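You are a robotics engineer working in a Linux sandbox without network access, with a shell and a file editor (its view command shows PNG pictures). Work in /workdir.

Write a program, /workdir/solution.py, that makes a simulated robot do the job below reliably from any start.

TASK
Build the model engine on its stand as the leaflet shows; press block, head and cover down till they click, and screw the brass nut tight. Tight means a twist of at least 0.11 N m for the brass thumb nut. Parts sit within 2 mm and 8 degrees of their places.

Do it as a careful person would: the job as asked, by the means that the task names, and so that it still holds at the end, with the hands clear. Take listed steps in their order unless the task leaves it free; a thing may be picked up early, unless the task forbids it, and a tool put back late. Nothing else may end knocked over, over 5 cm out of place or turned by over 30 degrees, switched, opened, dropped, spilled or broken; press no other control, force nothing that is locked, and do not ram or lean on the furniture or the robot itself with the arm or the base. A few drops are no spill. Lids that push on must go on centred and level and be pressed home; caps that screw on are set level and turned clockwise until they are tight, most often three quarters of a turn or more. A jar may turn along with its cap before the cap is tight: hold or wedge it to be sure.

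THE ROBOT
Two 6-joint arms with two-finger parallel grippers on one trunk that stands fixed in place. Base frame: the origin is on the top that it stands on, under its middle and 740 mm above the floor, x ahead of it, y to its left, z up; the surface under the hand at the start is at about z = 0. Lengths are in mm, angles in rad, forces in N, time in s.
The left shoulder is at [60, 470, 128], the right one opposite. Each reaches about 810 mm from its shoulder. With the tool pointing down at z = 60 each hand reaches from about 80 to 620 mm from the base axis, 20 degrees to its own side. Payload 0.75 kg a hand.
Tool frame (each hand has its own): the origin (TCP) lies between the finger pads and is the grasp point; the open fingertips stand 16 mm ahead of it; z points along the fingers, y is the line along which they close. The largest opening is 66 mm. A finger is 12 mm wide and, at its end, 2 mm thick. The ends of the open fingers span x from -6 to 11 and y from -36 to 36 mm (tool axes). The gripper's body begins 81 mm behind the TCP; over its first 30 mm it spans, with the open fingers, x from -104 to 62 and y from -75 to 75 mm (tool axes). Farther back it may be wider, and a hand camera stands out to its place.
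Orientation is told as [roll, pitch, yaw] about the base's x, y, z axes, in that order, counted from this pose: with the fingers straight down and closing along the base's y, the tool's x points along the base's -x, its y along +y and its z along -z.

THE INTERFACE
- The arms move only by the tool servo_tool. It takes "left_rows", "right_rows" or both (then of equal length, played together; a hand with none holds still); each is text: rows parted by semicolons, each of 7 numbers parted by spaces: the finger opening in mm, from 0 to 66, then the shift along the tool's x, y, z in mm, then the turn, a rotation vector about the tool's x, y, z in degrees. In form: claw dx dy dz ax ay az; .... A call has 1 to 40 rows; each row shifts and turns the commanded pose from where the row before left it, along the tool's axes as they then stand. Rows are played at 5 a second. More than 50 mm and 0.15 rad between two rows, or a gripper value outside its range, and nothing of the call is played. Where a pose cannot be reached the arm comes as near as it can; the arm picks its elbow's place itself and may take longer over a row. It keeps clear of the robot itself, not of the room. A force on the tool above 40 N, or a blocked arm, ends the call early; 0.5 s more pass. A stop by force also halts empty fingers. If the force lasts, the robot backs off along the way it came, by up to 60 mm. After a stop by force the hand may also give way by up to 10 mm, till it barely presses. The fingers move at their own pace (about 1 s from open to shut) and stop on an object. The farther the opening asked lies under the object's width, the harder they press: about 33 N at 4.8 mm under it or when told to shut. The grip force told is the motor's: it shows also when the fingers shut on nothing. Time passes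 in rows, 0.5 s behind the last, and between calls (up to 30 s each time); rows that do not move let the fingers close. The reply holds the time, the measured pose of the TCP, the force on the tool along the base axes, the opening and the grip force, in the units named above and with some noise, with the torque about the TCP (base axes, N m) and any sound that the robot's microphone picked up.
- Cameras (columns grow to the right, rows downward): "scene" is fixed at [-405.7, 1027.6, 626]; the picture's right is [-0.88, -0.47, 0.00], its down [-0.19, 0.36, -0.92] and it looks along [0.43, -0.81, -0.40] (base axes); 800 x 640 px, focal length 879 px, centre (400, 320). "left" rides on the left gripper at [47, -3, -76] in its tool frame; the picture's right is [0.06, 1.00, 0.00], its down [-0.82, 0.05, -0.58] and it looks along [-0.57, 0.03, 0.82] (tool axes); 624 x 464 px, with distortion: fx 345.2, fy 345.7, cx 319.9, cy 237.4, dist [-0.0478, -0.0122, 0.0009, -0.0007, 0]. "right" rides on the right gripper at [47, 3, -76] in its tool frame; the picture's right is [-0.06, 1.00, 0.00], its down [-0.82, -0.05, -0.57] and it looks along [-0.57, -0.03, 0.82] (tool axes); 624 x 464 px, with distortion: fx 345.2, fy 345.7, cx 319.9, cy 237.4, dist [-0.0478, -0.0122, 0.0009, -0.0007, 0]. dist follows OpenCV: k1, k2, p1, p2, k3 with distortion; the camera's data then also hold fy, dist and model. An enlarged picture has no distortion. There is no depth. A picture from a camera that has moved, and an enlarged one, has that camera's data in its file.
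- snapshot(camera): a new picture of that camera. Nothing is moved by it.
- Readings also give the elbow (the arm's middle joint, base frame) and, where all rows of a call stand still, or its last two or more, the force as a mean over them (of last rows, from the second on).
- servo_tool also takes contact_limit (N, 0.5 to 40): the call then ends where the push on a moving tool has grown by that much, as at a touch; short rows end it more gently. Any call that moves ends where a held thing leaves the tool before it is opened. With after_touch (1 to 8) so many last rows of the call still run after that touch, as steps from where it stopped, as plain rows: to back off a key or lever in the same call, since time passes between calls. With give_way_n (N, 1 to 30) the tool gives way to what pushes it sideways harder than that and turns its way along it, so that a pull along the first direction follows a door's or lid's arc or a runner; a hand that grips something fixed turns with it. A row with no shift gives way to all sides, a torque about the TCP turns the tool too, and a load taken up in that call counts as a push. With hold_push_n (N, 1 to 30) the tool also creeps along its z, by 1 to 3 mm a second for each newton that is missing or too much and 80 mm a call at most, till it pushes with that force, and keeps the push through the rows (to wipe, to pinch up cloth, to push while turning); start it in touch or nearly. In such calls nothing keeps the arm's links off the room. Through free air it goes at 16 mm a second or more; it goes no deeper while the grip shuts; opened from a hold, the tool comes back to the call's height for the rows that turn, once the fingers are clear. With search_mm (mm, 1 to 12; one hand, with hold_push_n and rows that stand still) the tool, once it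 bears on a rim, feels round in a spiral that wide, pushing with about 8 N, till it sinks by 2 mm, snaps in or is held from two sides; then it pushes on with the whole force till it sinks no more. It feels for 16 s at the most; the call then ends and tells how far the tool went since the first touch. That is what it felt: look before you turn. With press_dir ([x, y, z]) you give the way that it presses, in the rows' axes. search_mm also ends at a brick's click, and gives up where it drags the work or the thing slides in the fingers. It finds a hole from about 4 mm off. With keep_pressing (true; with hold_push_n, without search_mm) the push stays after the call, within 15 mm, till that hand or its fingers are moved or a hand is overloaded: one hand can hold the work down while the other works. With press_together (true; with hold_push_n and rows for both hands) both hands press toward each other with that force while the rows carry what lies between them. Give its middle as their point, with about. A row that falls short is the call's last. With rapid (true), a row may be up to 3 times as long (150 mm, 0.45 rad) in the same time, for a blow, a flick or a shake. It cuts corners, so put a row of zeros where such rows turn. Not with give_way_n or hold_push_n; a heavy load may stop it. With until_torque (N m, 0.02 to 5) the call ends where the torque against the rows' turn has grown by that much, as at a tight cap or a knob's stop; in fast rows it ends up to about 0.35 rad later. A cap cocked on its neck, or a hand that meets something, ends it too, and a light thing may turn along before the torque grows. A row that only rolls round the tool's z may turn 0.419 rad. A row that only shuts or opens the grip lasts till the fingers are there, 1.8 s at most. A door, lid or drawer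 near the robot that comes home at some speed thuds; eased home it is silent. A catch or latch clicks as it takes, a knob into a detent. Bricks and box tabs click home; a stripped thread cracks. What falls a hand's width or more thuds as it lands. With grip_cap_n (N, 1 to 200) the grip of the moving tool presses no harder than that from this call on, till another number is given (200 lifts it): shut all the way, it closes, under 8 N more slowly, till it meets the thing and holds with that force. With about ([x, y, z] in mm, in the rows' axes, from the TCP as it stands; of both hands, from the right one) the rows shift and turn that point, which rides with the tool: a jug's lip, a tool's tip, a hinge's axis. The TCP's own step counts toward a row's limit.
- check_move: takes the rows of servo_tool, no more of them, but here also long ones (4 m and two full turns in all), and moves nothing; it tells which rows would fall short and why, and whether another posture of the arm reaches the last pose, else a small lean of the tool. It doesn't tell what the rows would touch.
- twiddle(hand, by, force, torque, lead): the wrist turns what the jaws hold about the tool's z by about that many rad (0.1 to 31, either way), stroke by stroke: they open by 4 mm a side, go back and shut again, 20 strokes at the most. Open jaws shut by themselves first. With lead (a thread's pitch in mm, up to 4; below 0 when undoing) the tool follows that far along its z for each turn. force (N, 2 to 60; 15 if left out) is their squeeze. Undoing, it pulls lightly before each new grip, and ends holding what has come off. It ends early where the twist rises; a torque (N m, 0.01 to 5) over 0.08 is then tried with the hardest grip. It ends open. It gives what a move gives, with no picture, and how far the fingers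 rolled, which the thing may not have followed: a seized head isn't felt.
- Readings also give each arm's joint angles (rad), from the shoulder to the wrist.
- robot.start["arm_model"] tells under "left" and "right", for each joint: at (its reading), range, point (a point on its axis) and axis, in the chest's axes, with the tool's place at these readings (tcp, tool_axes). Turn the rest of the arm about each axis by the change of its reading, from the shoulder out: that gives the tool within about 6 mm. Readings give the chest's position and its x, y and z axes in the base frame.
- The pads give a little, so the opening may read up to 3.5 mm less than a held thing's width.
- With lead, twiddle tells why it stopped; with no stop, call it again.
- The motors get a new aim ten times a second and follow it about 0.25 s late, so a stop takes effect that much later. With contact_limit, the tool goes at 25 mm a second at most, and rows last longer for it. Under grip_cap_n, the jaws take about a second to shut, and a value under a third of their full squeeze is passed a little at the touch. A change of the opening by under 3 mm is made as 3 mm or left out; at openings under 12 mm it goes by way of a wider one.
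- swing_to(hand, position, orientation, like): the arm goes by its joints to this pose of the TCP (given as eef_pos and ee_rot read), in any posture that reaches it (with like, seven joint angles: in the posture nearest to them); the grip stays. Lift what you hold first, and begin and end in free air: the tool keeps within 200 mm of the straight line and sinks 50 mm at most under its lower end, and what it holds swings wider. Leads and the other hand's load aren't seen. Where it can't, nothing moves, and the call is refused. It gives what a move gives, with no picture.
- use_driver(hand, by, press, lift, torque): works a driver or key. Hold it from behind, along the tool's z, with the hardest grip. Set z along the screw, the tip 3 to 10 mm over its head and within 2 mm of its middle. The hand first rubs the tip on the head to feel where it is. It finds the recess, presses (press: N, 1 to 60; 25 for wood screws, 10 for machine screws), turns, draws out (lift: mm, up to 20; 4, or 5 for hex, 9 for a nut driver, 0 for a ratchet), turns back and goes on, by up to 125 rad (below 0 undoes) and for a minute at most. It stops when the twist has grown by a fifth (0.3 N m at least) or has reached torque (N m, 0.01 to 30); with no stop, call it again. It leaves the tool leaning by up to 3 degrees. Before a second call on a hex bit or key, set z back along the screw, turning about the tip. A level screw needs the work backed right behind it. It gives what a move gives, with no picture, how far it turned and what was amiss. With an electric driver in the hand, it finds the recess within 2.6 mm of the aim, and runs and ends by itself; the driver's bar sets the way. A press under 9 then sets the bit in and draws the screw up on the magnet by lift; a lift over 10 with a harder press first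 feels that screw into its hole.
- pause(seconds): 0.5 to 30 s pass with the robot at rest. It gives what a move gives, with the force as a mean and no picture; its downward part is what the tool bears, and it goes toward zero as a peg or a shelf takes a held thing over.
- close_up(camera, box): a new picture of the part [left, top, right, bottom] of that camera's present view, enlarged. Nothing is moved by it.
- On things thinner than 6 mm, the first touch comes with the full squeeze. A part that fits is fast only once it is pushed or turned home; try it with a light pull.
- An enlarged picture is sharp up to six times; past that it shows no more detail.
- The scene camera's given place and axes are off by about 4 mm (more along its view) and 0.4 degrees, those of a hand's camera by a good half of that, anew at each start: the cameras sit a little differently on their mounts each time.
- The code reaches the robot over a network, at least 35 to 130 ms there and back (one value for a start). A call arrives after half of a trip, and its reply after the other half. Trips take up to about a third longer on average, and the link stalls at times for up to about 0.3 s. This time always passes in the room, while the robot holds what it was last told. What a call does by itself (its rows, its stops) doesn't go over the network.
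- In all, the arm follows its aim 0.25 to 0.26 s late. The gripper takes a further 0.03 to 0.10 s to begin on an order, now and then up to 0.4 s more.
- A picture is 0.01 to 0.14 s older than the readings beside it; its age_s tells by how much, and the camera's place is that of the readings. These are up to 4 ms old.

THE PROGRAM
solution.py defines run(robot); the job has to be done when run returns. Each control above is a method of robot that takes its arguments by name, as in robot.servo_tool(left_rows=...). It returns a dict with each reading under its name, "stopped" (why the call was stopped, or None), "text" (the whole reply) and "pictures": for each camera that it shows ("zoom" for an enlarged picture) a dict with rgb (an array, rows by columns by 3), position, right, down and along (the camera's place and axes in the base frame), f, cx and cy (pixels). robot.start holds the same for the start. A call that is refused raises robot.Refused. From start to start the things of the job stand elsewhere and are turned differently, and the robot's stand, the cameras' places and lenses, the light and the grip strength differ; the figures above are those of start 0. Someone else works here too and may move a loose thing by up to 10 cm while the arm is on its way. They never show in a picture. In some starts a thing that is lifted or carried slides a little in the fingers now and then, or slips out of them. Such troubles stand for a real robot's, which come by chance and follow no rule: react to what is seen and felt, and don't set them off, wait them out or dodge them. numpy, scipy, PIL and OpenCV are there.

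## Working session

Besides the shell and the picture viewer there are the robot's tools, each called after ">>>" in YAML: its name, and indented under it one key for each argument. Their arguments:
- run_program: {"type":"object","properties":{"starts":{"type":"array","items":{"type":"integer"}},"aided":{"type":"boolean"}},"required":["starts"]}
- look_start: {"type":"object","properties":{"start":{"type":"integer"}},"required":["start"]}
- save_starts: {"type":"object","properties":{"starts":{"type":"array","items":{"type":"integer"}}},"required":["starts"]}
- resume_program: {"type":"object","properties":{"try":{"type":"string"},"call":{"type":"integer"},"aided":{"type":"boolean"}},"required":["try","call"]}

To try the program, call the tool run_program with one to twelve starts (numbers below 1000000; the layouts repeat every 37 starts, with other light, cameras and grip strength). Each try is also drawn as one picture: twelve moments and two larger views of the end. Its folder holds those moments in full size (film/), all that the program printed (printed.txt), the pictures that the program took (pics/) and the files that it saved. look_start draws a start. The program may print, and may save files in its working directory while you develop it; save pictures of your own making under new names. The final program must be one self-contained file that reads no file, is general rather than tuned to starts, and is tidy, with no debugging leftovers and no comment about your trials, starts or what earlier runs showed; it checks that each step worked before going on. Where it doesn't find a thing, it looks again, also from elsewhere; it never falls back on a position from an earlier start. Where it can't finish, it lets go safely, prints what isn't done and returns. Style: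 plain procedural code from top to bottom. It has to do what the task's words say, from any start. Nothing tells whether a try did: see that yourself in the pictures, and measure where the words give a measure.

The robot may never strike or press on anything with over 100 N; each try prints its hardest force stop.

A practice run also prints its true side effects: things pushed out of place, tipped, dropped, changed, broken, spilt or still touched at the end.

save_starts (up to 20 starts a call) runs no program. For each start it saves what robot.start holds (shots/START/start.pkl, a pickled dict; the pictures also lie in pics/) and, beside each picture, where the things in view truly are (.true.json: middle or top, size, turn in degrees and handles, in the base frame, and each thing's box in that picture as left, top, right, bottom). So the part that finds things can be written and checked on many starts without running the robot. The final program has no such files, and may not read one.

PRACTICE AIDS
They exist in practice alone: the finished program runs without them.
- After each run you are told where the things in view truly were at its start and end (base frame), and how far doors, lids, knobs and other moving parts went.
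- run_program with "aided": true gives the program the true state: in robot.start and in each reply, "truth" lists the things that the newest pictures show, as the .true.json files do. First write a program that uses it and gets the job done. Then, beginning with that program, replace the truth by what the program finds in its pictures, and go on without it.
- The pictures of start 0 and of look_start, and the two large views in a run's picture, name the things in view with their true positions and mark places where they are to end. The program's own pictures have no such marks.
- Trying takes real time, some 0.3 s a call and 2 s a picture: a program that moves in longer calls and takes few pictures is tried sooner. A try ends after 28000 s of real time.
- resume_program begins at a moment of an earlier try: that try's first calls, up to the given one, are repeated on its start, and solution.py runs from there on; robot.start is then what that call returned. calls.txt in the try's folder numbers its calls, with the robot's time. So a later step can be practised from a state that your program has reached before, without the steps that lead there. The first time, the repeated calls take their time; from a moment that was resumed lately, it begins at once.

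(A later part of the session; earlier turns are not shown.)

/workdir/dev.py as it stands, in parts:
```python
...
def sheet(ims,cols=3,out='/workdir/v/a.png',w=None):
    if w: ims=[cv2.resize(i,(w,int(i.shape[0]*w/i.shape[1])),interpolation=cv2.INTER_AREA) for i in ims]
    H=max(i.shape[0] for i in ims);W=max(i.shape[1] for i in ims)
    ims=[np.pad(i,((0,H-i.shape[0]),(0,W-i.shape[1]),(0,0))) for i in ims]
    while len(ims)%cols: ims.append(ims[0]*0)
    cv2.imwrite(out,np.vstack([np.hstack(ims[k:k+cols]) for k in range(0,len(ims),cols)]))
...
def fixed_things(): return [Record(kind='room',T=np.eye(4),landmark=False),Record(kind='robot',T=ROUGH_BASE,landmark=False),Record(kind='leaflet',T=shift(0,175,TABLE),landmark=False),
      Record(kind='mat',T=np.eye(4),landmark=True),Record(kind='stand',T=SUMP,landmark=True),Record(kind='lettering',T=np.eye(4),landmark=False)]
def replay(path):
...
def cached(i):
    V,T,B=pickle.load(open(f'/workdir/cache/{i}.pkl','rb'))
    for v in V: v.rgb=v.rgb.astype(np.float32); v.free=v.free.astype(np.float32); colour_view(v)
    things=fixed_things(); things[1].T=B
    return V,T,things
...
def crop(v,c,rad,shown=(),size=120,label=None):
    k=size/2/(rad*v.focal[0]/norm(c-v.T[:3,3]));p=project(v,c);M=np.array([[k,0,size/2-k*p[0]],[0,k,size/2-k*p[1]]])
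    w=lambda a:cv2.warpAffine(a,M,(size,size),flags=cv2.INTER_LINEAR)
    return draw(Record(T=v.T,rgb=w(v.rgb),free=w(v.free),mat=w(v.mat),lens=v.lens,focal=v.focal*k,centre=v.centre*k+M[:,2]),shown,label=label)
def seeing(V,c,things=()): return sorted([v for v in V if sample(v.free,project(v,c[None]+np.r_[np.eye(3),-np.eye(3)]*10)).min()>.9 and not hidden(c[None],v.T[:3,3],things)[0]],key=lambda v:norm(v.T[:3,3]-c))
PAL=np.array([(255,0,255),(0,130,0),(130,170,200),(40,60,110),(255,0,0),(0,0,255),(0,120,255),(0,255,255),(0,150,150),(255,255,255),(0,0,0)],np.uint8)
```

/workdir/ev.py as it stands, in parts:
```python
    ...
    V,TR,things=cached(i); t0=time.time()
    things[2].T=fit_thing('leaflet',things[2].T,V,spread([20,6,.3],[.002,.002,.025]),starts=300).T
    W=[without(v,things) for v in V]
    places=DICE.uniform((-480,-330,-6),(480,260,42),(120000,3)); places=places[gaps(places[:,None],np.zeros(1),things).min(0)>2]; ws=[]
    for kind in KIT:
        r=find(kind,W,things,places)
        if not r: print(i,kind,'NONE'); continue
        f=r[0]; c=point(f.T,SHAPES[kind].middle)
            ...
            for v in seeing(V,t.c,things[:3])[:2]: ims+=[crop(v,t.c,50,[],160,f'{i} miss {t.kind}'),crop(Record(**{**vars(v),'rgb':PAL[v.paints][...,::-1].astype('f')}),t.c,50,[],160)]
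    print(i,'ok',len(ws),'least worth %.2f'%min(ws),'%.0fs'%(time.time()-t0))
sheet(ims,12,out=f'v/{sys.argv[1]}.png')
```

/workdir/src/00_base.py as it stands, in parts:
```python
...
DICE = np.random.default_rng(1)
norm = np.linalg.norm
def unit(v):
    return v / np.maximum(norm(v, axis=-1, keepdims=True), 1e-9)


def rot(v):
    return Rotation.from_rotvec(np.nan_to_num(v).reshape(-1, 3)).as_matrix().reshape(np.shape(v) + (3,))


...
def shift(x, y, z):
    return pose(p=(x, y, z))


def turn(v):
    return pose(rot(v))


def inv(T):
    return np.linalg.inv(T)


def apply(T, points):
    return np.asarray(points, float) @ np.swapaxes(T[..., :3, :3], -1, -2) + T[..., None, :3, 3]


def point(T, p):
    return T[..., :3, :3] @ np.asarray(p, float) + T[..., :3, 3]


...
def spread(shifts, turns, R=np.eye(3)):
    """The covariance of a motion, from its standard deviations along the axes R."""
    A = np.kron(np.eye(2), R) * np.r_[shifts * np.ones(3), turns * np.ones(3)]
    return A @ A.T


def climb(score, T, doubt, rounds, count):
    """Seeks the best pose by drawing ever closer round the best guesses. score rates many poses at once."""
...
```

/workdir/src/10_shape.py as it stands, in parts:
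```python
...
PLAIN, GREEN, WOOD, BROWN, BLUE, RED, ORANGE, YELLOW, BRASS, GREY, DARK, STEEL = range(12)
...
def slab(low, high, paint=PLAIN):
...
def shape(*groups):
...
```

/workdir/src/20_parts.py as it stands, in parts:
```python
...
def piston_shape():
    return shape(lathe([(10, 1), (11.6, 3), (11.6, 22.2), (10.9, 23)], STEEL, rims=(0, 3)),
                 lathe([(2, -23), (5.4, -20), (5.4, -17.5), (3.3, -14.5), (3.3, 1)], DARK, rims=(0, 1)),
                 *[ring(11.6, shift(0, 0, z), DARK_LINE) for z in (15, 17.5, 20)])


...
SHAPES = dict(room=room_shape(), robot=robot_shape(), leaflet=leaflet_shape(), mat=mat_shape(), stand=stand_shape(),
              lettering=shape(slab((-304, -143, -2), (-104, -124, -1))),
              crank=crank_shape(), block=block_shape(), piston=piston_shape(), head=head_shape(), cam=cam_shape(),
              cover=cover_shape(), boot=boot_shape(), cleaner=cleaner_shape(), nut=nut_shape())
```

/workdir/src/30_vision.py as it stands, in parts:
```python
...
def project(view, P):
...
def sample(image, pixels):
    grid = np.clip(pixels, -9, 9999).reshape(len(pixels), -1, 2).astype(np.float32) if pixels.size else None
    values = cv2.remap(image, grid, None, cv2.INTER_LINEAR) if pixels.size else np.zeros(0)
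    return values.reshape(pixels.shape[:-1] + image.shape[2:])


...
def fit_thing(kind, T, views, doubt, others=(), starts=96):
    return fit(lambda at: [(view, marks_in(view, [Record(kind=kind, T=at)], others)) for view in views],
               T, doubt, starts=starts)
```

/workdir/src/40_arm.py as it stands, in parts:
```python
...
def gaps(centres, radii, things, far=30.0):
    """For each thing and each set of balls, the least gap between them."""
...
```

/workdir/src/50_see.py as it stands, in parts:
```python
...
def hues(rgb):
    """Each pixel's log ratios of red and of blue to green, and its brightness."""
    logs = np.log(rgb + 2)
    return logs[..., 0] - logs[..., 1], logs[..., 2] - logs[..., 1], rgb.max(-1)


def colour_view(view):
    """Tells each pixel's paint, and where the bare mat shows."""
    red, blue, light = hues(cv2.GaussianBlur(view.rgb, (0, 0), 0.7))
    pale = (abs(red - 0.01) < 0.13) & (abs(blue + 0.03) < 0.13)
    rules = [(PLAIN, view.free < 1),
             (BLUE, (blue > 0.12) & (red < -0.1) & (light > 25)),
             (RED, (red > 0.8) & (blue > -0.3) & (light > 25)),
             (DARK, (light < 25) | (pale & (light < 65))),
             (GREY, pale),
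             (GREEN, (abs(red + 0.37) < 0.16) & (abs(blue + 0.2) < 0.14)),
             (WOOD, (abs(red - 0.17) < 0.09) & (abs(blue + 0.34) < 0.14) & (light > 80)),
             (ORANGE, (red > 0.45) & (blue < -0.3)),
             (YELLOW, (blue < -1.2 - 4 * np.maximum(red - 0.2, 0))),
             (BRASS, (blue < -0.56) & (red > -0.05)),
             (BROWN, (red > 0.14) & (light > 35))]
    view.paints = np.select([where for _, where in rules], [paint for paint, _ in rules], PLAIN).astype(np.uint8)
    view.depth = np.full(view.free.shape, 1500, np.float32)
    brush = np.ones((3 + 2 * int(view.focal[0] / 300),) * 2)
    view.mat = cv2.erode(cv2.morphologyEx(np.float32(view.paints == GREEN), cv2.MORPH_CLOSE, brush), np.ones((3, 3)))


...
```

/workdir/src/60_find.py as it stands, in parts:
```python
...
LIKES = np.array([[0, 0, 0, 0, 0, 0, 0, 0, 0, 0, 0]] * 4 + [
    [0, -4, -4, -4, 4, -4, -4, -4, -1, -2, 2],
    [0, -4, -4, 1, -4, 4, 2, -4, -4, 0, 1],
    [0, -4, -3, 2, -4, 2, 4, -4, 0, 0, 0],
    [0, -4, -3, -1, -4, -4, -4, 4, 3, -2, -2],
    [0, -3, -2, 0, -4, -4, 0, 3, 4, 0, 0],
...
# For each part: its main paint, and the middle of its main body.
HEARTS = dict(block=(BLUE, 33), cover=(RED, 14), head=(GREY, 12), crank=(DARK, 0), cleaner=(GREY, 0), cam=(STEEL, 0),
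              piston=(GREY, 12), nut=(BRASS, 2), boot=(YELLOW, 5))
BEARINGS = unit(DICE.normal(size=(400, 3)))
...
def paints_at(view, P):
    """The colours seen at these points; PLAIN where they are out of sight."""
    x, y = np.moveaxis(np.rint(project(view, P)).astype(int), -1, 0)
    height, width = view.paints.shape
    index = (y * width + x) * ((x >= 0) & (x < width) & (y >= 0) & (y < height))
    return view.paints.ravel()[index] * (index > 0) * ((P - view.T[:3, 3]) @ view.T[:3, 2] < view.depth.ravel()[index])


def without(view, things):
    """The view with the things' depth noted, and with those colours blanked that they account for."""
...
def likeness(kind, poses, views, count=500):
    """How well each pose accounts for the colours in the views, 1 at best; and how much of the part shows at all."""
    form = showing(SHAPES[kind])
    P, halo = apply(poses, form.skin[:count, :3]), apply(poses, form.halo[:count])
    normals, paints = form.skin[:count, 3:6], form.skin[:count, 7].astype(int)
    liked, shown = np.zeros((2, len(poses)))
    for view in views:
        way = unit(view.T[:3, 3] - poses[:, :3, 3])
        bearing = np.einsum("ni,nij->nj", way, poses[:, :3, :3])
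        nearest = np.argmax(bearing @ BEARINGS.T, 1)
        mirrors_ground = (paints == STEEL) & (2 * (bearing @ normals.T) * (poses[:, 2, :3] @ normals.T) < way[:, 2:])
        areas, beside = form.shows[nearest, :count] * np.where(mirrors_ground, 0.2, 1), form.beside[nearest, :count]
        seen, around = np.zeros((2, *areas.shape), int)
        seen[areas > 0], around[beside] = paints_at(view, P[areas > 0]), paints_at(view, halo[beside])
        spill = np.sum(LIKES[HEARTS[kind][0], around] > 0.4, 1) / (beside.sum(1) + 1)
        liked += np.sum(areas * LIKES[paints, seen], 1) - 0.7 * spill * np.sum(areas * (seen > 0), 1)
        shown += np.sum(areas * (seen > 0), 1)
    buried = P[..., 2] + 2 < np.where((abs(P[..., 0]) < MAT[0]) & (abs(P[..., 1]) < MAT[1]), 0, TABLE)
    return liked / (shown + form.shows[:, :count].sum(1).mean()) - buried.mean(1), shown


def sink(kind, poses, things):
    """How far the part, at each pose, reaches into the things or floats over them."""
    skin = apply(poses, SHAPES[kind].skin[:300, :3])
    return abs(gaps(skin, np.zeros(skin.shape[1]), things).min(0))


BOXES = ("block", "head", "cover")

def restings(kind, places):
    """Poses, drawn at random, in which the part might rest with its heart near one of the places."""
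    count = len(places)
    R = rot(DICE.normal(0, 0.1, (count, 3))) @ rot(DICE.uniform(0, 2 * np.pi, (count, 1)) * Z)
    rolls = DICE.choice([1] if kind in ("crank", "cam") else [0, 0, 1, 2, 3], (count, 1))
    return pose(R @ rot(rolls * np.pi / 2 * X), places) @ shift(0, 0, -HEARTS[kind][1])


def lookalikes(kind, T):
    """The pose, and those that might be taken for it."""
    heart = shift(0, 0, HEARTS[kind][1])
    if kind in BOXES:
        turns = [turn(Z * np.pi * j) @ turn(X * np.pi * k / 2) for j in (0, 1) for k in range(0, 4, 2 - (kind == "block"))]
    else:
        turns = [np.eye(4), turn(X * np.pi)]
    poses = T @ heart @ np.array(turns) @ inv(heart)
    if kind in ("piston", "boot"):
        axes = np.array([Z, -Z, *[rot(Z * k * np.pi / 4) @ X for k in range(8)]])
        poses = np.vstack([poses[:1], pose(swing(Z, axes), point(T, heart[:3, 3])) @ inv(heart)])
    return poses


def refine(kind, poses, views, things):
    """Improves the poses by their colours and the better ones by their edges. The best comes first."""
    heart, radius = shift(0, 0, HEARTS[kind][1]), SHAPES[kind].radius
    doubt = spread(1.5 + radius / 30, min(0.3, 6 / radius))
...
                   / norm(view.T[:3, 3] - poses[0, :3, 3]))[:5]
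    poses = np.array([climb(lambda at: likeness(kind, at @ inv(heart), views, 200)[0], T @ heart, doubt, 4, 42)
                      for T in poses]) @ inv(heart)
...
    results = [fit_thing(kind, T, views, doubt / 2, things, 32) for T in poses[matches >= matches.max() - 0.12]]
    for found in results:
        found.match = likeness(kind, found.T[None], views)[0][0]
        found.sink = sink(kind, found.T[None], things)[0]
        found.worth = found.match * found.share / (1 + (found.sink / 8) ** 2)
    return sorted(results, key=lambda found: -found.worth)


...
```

View /workdir/v/a.png

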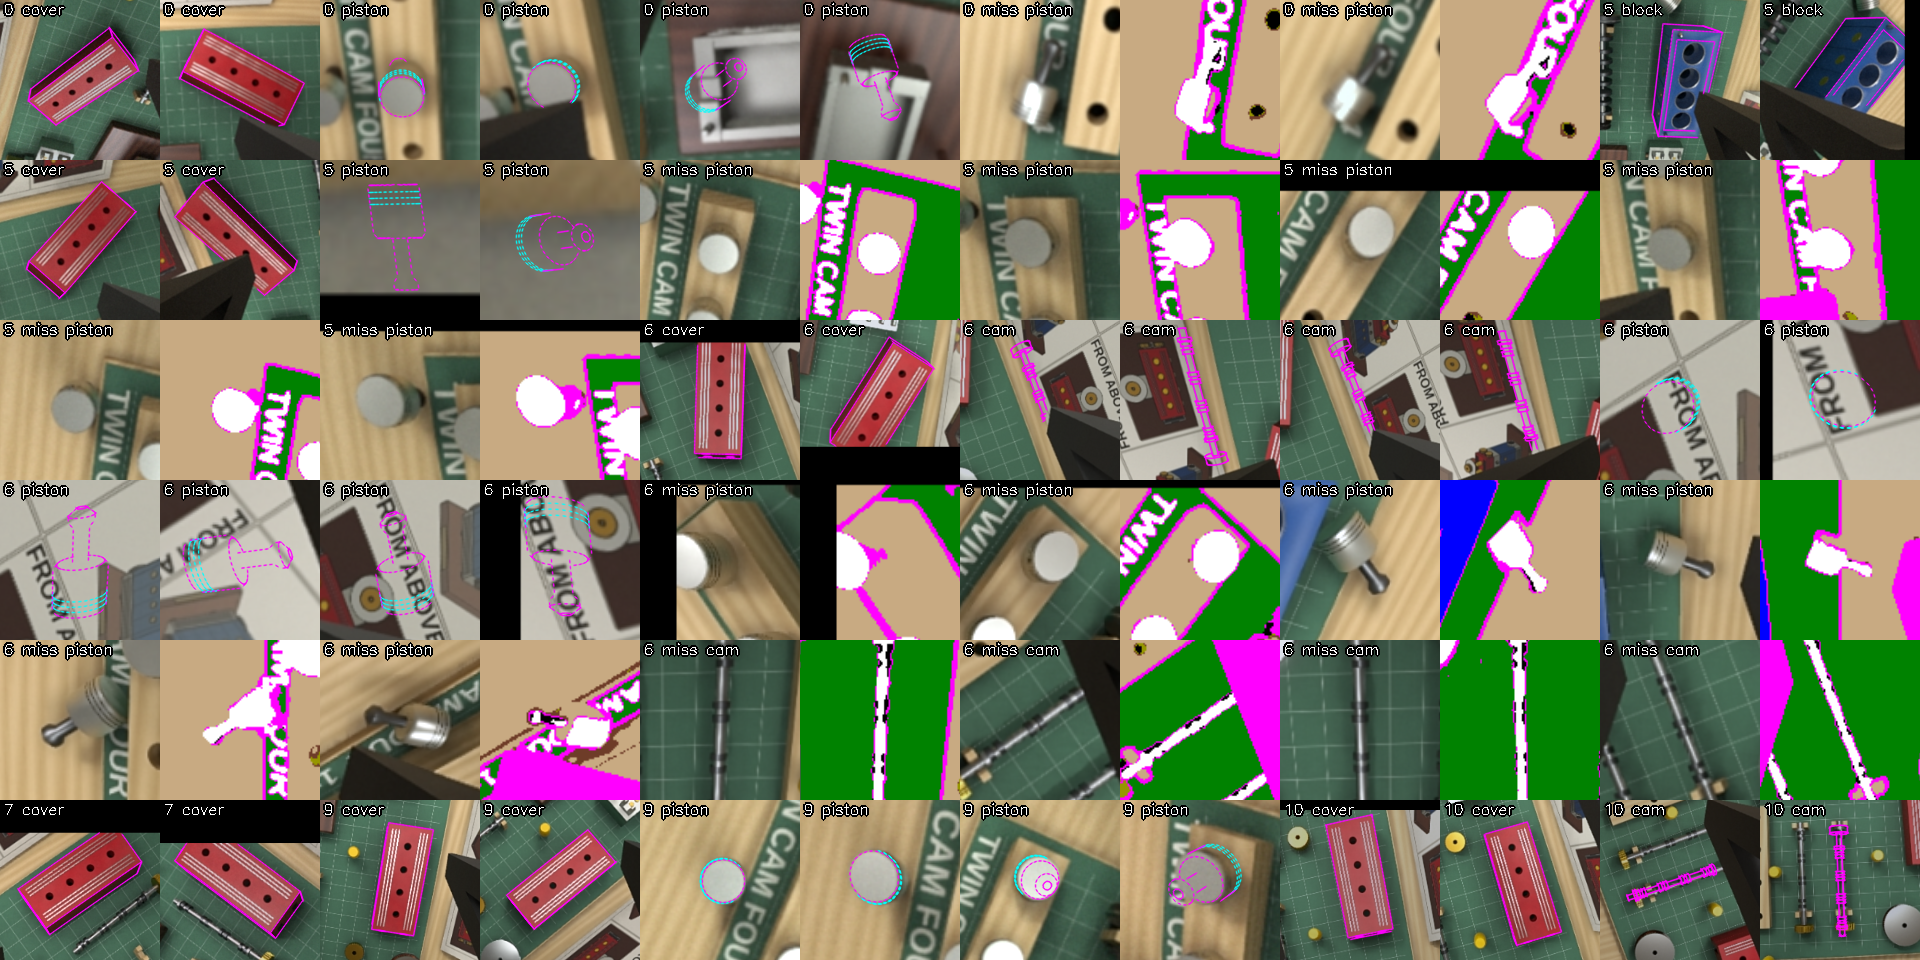

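```bash
cd /workdir && cat > t1.py <<'E'
exec(open('dev.py').read())
for i in 0,5,7,10,28:
    V,T,things=cached(i); a=[];b=[]
    P=DICE.uniform((-300,-142,0),(-110,-126,0),(3000,3))
    for v in V:
        m=(paints_at(v,P)==GREY); a.append(sample(v.rgb,project(v,P[m])))
        Q=np.array([t.c+[0,0,23] for t in T if t.kind=='piston' and t.tilt<5]).repeat(30,0);Q=Q+DICE.normal(0,3,Q.shape)*[1,1,0] if len(Q) else P[:0]
        m=(paints_at(v,Q)==GREY); b.append(sample(v.rgb,project(v,Q[m])))
    for x in a,b:
        x=np.vstack(x)
        if len(x): print(i,[np.percentile(h,[5,25,50,75,95]) for h in hues(x)])
E
python t1.py
```

```text
0 [array([-0.11, -0.07, -0.04, -0.01,  0.05]), array([-0.15, -0.11, -0.08, -0.05, -0.01]), array([ 73.35, 102.9 , 127.85, 155.88, 196.09])]
0 [array([-0.02, -0.01, -0.  ,  0.  ,  0.01]), array([-0.06, -0.05, -0.04, -0.02, -0.01]), array([112.8 , 116.56, 136.19, 158.27, 194.55])]
5 [array([-0.12, -0.09, -0.06, -0.03,  0.01]), array([-0.15, -0.12, -0.1 , -0.09, -0.07]), array([ 93.78, 114.88, 133.32, 159.08, 208.66])]
5 [array([-0.02, -0.01,  0.01,  0.02,  0.04]), array([-0.11, -0.08, -0.07, -0.05, -0.02]), array([117.21, 125.67, 133.17, 162.15, 249.95])]
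7 [array([-0.12, -0.06, -0.02,  0.01,  0.05]), array([-0.15, -0.11, -0.08, -0.07, -0.02]), array([ 78.51, 108.96, 127.73, 150.63, 190.24])]
7 [array([-0.01,  0.  ,  0.01,  0.02,  0.04]), array([-0.08, -0.07, -0.06, -0.03,  0.  ]), array([105.25, 117.17, 151.17, 238.22, 252.35])]
10 [array([-0.12, -0.08, -0.06, -0.01,  0.01]), array([-0.15, -0.1 , -0.08, -0.06, -0.  ]), array([100.77, 119.51, 141.35, 168.09, 234.99])]
10 [array([-0.05, -0.02, -0.01, -0.  ,  0.01]), array([-0.08, -0.06, -0.02,  0.02,  0.04]), array([112.9 , 125.76, 167.67, 208.63, 258.03])]
28 [array([-0.11, -0.07, -0.04, -0.  ,  0.03]), array([-0.15, -0.1 , -0.08, -0.06, -0.03]), array([ 77.27, 108.42, 130.81, 160.65, 229.14])]
28 [array([-0.04, -0.02, -0.01,  0.  ,  0.02]), array([-0.07, -0.06, -0.05, -0.04, -0.02]), array([125.09, 137.13, 165.6 , 201.46, 261.15])]
```

```bash
cd /workdir && python - <<'E'
s=open('src/20_parts.py').read()
s=s.replace("              lettering=shape(slab((-304, -143, -2), (-104, -124, -1))),\n","")
open('src/20_parts.py','w').write(s)
s=open('dev.py').read().replace(",Record(kind='lettering',T=np.eye(4),landmark=False)]","]"); open('dev.py','w').write(s)
s=open('src/50_see.py').read().replace("(abs(red - 0.01) < 0.13)","(abs(red - 0.025) < 0.115)"); open('src/50_see.py','w').write(s)
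s=open('src/60_find.py').read()
a=s.index("def sink"); b=s.index("BOXES =")
s=s[:a]+'''def sink(kind, poses, things):
    """How far the part, at each pose, floats over the things."""
    skin = apply(poses, SHAPES[kind].skin[:300, :3])
    return gaps(skin, np.zeros(skin.shape[1]), things).min(0).clip(0)


'''+s[b:]
s=s.replace("cam=(STEEL, 0)","cam=(BRASS, 72)").replace("piston=(GREY, 12)","piston=(GREY, 12)")
s=s.replace("""        turns = [np.eye(4), turn(X * np.pi)]
""","""        turns = [np.eye(4), turn(X * np.pi)][:1 + (kind != "cam")]
""")
a=s.index("def refine")
s=s[:a]+'''def colour_fit(kind, T, views, doubt, rounds):
    heart = shift(0, 0, HEARTS[kind][1])
    return climb(lambda at: likeness(kind, at @ inv(heart), views, 160)[0], T @ heart, doubt, rounds, 54) @ inv(heart)


def refine(kind, poses, views, things):
    """Improves the poses by their colours and the better ones by their edges. The best comes first."""
    radius = SHAPES[kind].radius
    doubt = spread(1.5 + radius / 30, min(0.3, 6 / radius))
    views = sorted(views, key=lambda view: -likeness(kind, poses, [view], 60)[1].sum() * view.focal[0]
                   / norm(view.T[:3, 3] - poses[0, :3, 3]))[:5]
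    poses = np.array([colour_fit(kind, T, views, doubt, 4) for T in poses])
    matches = likeness(kind, poses, views)[0]
    results = [fit_thing(kind, T, views, doubt / 2, things, 32) for T in poses[matches >= matches.max() - 0.12]]
    for found in results:
        found.match = max(likeness(kind, found.T[None], views)[0][0], 0)
        found.sink = sink(kind, found.T[None], things)[0]
        found.worth = found.match * found.share / (1 + (found.sink / 6) ** 2)
    return sorted(results, key=lambda found: -found.worth * found.support)


def votes(views, places, paint):
    seen = np.array([paints_at(view, places) for view in views])
    return LIKES[paint, seen].sum(0) / (np.sum(seen > 0, 0) + 1)


def find(kind, views, things, places):
    """The likeliest poses of a part of this kind near any of the places."""
    paint, heart, radius = HEARTS[kind][0], Z * HEARTS[kind][1], SHAPES[kind].radius
    places = places[votes(views, places, paint) > 0.4]
    circle = rot(np.arange(12)[:, None] * np.pi / 6 * Z) @ X * (radius + 8)
    places = places[votes(views, places[:, None] + circle, paint).clip(0).mean(1) < 0.25]
    if not len(places):
        return []
    poses = restings(kind, places[DICE.integers(len(places), size=6000)] + DICE.normal(0, 2.5, (6000, 3)))
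    poses = poses[np.argsort(-likeness(kind, poses, views, 50)[0])[:600]]
    scores = likeness(kind, poses, views, 200)[0]
    seeds = []
    while len(seeds) < 6 and scores.max() > 0.05:
        T = poses[scores.argmax()]
        scores[norm(point(poses, heart) - point(T, heart), axis=1) < min(radius, 25)] = 0
        seeds.append(colour_fit(kind, T, views, spread(3 if kind == "cam" else radius / 7, min(0.3, 10 / radius)), 7))
    if not seeds:
        return []
    scores = likeness(kind, np.array(seeds), views)[0]
    found = [refine(kind, T[None], views, things)[0] for T in np.array(seeds)[scores >= scores.max() - 0.2]]
    return refine(kind, lookalikes(kind, max(found, key=lambda one: one.worth).T), views, things)


def find_leaflet(leaflet, views):
    guesses = [shift(x, 0, 0) @ leaflet.T for x in range(-45, 46, 15)]
    fits = [fit_thing("leaflet", T, views, spread((7, 6, 0.3), (0.002, 0.002, 0.025))) for T in guesses]
    leaflet.T = max(fits, key=lambda found: found.support * found.share).T


'''
open('src/60_find.py','w').write(s)
s=open('ev.py').read()
s=s.replace("things[2].T=fit_thing('leaflet',things[2].T,V,spread([20,6,.3],[.002,.002,.025]),starts=300).T","find_leaflet(things[2],V)").replace("260,42),(120000","260,50),(150000")
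open('ev.py','w').write(s)
E
cat > ev.sh <<'E'
export OMP_NUM_THREADS=1 OPENBLAS_NUM_THREADS=1; python ev.py a $1 > v/a.txt & python ev.py b $2 > v/b.txt; wait; cat v/a.txt v/b.txt; python -c "
import cv2,numpy as np;cv2.imwrite('v/a.png',np.vstack([cv2.imread('v/a.png'),cv2.imread('v/b.png')]))"
E
sed -i 's/^ims=\[\]/ims=[np.zeros((160,160,3),np.uint8)]/' ev.py; bash ev.sh "0 5 6 11 12 14 17" "7 9 10 28 30 34"
```

```text
0 ok 16 least worth 0.21 25s
5 piston [-238. -137.    7.] err 34.6 tilt 78/0 m 0.04 s 0.29 k 0.0 [0.01 0.   0.  ]
5 missed piston [-298. -158.   13.] 0 9
5 ok 15 least worth 0.25 24s
6 piston [268. 231.  47.] err 536.0 tilt 35/90 m 0.33 s 0.47 k 0.0 [0.16 0.11 0.1 ]
6 missed piston [-260.  146.   12.] 90 8
6 ok 15 least worth 0.23 24s
11 piston [-217.  -61.   18.] err 9.5 tilt 16/36 m 0.47 s 0.46 k 0.0 [0.22 0.22 0.14]
11 piston [-171.  -55.   40.] err 27.9 tilt 163/43 m 0.43 s 0.28 k 0.0 [0.12 0.12 0.09]
11 piston [-288.  -40.   21.] err 35.7 tilt 102/50 m 0.31 s 0.28 k 0.0 [0.09 0.08 0.08]
11 nut [227. 186.  -5.] err 2.6 tilt 3/0 m 0.69 s 0.65 k 0.0 [0.45 0.28]
11 missed piston [-321.  -40.    7.] 50 4
11 missed piston [-171.  -72.   18.] 43 9
11 ok 12 least worth 0.23 24s
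12 ok 16 least worth 0.18 24s
14 cam [-56. -59.   9.] err 270.0 tilt 7/0 m 0.11 s 0.28 k 0.0 [0.03]
14 boot [277. -64.  11.] err 61.5 tilt 14/0 m 0.32 s 0.39 k 0.0 [0.13 0.11 0.11]
14 missed cam [214. -62.  15.] 0 9
14 missed boot [-119.  -52.   13.] 0 10
14 ok 14 least worth 0.16 24s
17 ok 16 least worth 0.14 23s
7 ok 16 least worth 0.28 25s
9 piston [-214. -162.   13.] err 2.6 tilt 7/0 m 0.60 s 0.65 k 0.5 [0.38 0.38 0.01]
9 ok 15 least worth 0.32 23s
10 ok 16 least worth 0.28 22s
28 ok 16 least worth 0.27 22s
30 ok 16 least worth 0.21 22s
34 piston [-139. -105.   28.] err 4.4 tilt 11/0 m 0.64 s 0.61 k 0.0 [0.39 0.37]
34 ok 15 least worth 0.28 24s
```

View /workdir/v/a.png

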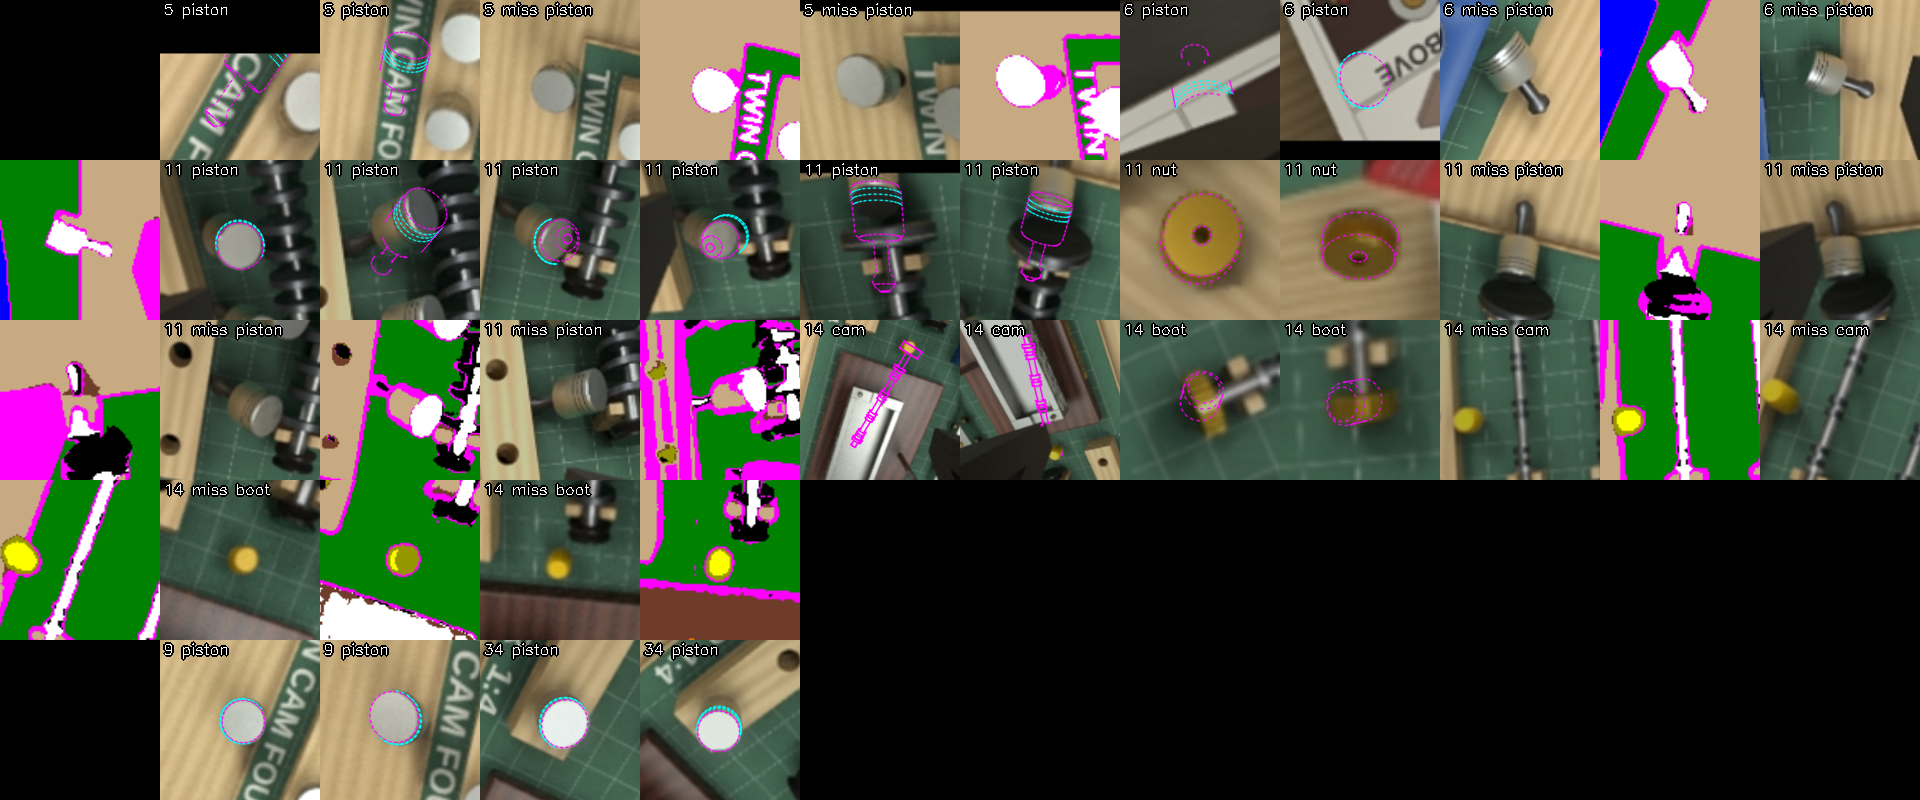

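```bash
cd /workdir && python - <<'E'
s=open('src/60_find.py').read()
s=s.replace("""    poses = restings(kind, places[DICE.integers(len(places), size=6000)] + DICE.normal(0, 2.5, (6000, 3)))
""","""    _, cell, crowd = np.unique(places[:, :2] // 20, axis=0, return_inverse=True, return_counts=True)
    odds = votes(views, places, paint) ** 3 / (crowd[cell] + 3)
    poses = restings(kind, DICE.normal(DICE.choice(places, 8000, p=odds / odds.sum()), 2 + 3 * (kind == "piston")))
""")
s=s.replace("else [0, 0, 1, 2, 3]","else [0, 0, 0, 0.5, 1, 1, 2, 3]").replace("range(-45, 46, 15)","range(-75, 76, 15)")
s=s.replace("axes = np.array([Z, -Z, *[rot(Z * k * np.pi / 4) @ X for k in range(8)]])","axes = np.array([Z, -Z, *[rot(Z * k * np.pi / 7) @ unit(X + k % 2 * Z) for k in range(14)]])")
open('src/60_find.py','w').write(s)
s=open('ev.py').read()
s=s.replace("        if not r: print","        if not r or r[0].worth<.13: r=find(kind,W,things,places)\n        if not r or r[0].worth<.13: print").replace("print(i,'ok'","print(i,things[2].T[:2,3],'ok'")
open('ev.py','w').write(s)
E
bash ev.sh "5 6 11 14" "1 2 3 4 8"
```

```text
5 cam [213. -64.  16.] err 2.6 tilt 0/0 m 0.39 s 0.49 k 0.0 [0.19]
5 piston NONE
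5 missed piston [-298. -158.   13.] 0 9
5 [ 13.99 177.53] ok 14 least worth 0.22 33s
6 [ 73.7  170.28] ok 16 least worth 0.23 28s
11 piston [-215.  -57.   16.] err 13.9 tilt 11/36 m 0.38 s 0.43 k 0.0 [0.16 0.17 0.15]
11 piston [-163.  -49.   16.] err 24.7 tilt 33/43 m 0.43 s 0.32 k 0.0 [0.14 0.14 0.13]
11 piston NONE
11 nut [228. 186.  -5.] err 2.6 tilt 4/0 m 0.69 s 0.65 k 0.0 [0.45 0.27]
11 missed piston [-321.  -40.    7.] 50 4
11 [-17.   173.74] ok 12 least worth 0.28 32s
14 boot [397. -39.  -7.] err 4.6 tilt 71/90 m 0.51 s 0.53 k 0.0 [0.27 0.26 0.27]
14 [ 25.59 174.24] ok 15 least worth 0.17 30s
1 [ 11.4  174.75] ok 16 least worth 0.23 24s
2 [ -0.13 169.19] ok 16 least worth 0.29 25s
3 cam [ 382. -238.    2.] err 126.8 tilt 0/125 m 0.41 s 0.39 k 0.0 [0.16]
3 missed cam [ 334. -121.    4.] 125 7
3 [ 20.19 175.59] ok 15 least worth 0.22 25s
4 [ 15.48 176.77] ok 16 least worth 0.13 24s
8 piston [-288. -107.   28.] err 3.8 tilt 6/0 m 0.63 s 0.64 k 0.0 [0.4  0.39 0.39]
8 [-43.49 178.55] ok 15 least worth 0.19 26s
```

```bash
cd /workdir && cat > t1.py <<'E'
exec(open('dev.py').read())
V,T,things=cached(5);find_leaflet(things[2],V); W=[without(v,things) for v in V]
P=shift(-298,-158,13)
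print([likeness('piston',P[None],[v])[0].round(2) for v in W], likeness('piston',P[None],W))
print(votes(W,np.array([[-298,-158,z] for z in range(20,50,4)],float),GREY))
print(gaps(np.array([[[-298,-158,30.]]]),np.zeros(1),things))
ims=[]
V,T,things=cached(3);c=np.array([360,-190,0.])
for v in seeing(V,c)[:4]: w=without(v,things); ims+=[crop(v,c,150,[],300),crop(Record(**{**vars(v),'rgb':PAL[w.paints][...,::-1].astype('f')}),c,150,[],300)]
sheet(ims,4)
E
python t1.py
```

```text
[array([0.]), array([-0.09]), array([0.]), array([0.33]), array([0.32]), array([0.]), array([0.16]), array([0.]), array([0.]), array([-0.1]), array([-0.1]), array([-0.12]), array([0.01]), array([-0.1])] (array([0.15]), array([2219.23]))
[-0.28 -0.28  0.22  0.75  0.75  0.75  0.75  0.31]
[[30.]
 [30.]
 [30.]
 [30.]
 [30.]]
```

View /workdir/v/a.png

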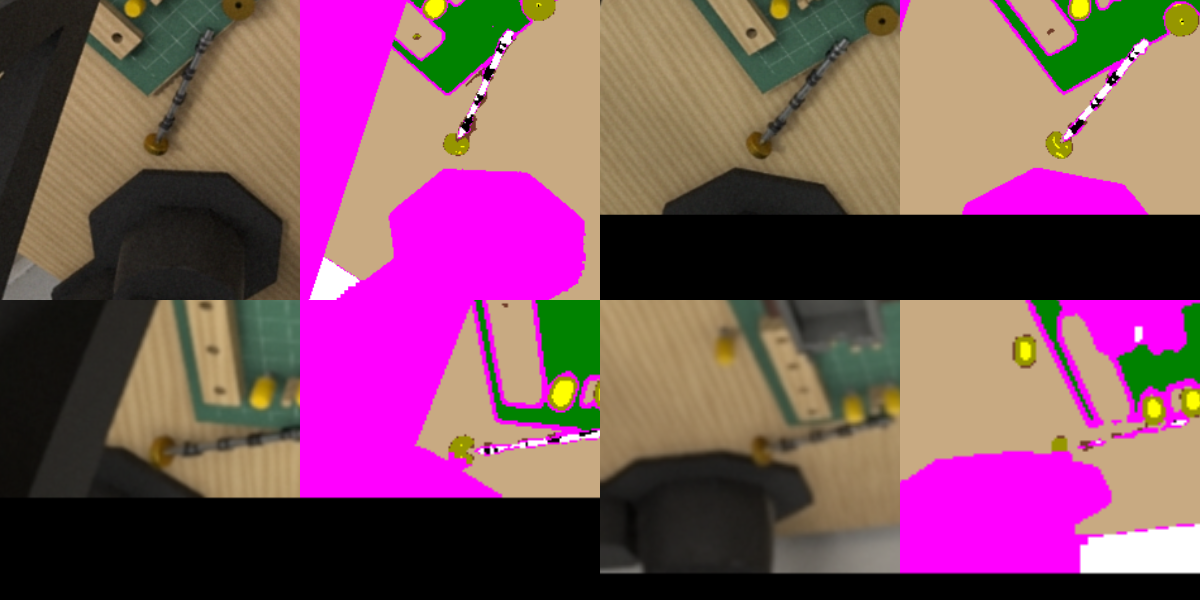

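```bash
cd /workdir && python - <<'E'
s=open('src/60_find.py').read()
s=s.replace("""        way = unit(view.T[:3, 3] - poses[:, :3, 3])
""","""        way = unit(view.T[:3, 3] - poses[:, :3, 3])
        sharpness = np.minimum(1.2 * view.focal[0] / norm(view.T[:3, 3] - poses[:, :3, 3], axis=1), 1.5) ** 3
""")
s=s.replace("""        areas, beside = form.shows[nearest, :count] * np.where(mirrors_ground, 0.2, 1), form.beside[nearest, :count]
""","""        areas = form.shows[nearest, :count] * np.where(mirrors_ground, 0.1, 1) * sharpness[:, None]
        beside = form.beside[nearest, :count]
""")
s=s.replace('''def sink(kind, poses, things):
    """How far the part, at each pose, floats over the things."""
    skin = apply(poses, SHAPES[kind].skin[:300, :3])
    return gaps(skin, np.zeros(skin.shape[1]), things).min(0).clip(0)
''','''def part_gaps(kind, poses, things, count=300):
    """For each thing and each pose, the gap between it and the part."""
    skin = apply(poses, SHAPES[kind].skin[:count, :3])
    return gaps(skin, np.zeros(skin.shape[1]), things)
''')
s=s.replace("found.sink = sink(kind, found.T[None], things)[0]","found.sink = max(part_gaps(kind, found.T[None], things).min(), 0)")
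s=s.replace("""    scores = likeness(kind, poses, views, 200)[0]
""","""    solid = [thing for thing in things if thing.kind != "mat"]
    scores = likeness(kind, poses, views, 200)[0] * (part_gaps(kind, poses, solid, 40).min(0) > -8)
""")
open('src/60_find.py','w').write(s)
s=open('src/20_parts.py').read()
s=s.replace("(3.3, 1)], DARK, rims","(3.3, 1)], STEEL, rims")
open('src/20_parts.py','w').write(s)
E
bash ev.sh "0 5 6 11 12 14 17 1 2" "7 9 10 28 30 34 3 4 8"
```

```text
0 cleaner NONE
0 missed cleaner [324. 107.   6.] 23 7
0 [ -7.15 176.63] ok 15 least worth 0.20 31s
5 cam [213. -65.  15.] err 2.6 tilt 1/0 m 0.34 s 0.49 k 0.0 [0.17]
5 cam [213. -10.  17.] err 2.5 tilt 0/0 m 0.55 s 0.48 k 0.0 [0.27]
5 [ 13.99 177.53] ok 14 least worth 0.24 30s
6 [ 73.7  170.28] ok 16 least worth 0.26 28s
11 piston [-220.  -67.   19.] err 2.6 tilt 29/36 m 0.65 s 0.45 k 0.0 [0.29 0.23 0.21]
11 piston [-163.  -49.   15.] err 24.2 tilt 32/43 m 0.54 s 0.31 k 0.0 [0.17 0.16 0.15]
11 piston NONE
11 missed piston [-321.  -40.    7.] 50 4
11 [-17.   173.74] ok 13 least worth 0.31 31s
12 [ 20.64 178.29] ok 16 least worth 0.27 29s
14 boot [397. -39.  -7.] err 4.2 tilt 71/90 m 0.53 s 0.57 k 0.0 [0.3  0.32 0.32]
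14 [ 25.59 174.24] ok 15 least worth 0.24 30s
17 [-20.96 181.8 ] ok 16 least worth 0.24 31s
1 [ 11.4  174.75] ok 16 least worth 0.28 24s
2 [ -0.13 169.19] ok 16 least worth 0.27 27s
7 [-18.54 178.66] ok 16 least worth 0.31 31s
9 piston [-214. -162.   13.] err 2.6 tilt 7/0 m 0.73 s 0.64 k 0.4 [0.47 0.46 0.45]
9 [ 17.53 180.29] ok 15 least worth 0.23 31s
10 [ 17.42 172.06] ok 16 least worth 0.29 30s
28 [ -0.48 169.05] ok 16 least worth 0.36 29s
30 [-23.77 174.85] ok 16 least worth 0.23 30s
34 piston [-139. -104.   28.] err 4.3 tilt 11/0 m 0.75 s 0.61 k 0.0 [0.45 0.45 0.45]
34 [ 22.82 179.33] ok 15 least worth 0.33 29s
3 [ 20.19 175.59] ok 16 least worth 0.27 26s
4 [ 15.48 176.77] ok 16 least worth 0.20 25s
8 piston [-288. -107.   28.] err 4.0 tilt 7/0 m 0.74 s 0.64 k 0.0 [0.47 0.47 0.47]
8 [-43.49 178.55] ok 15 least worth 0.19 29s
```

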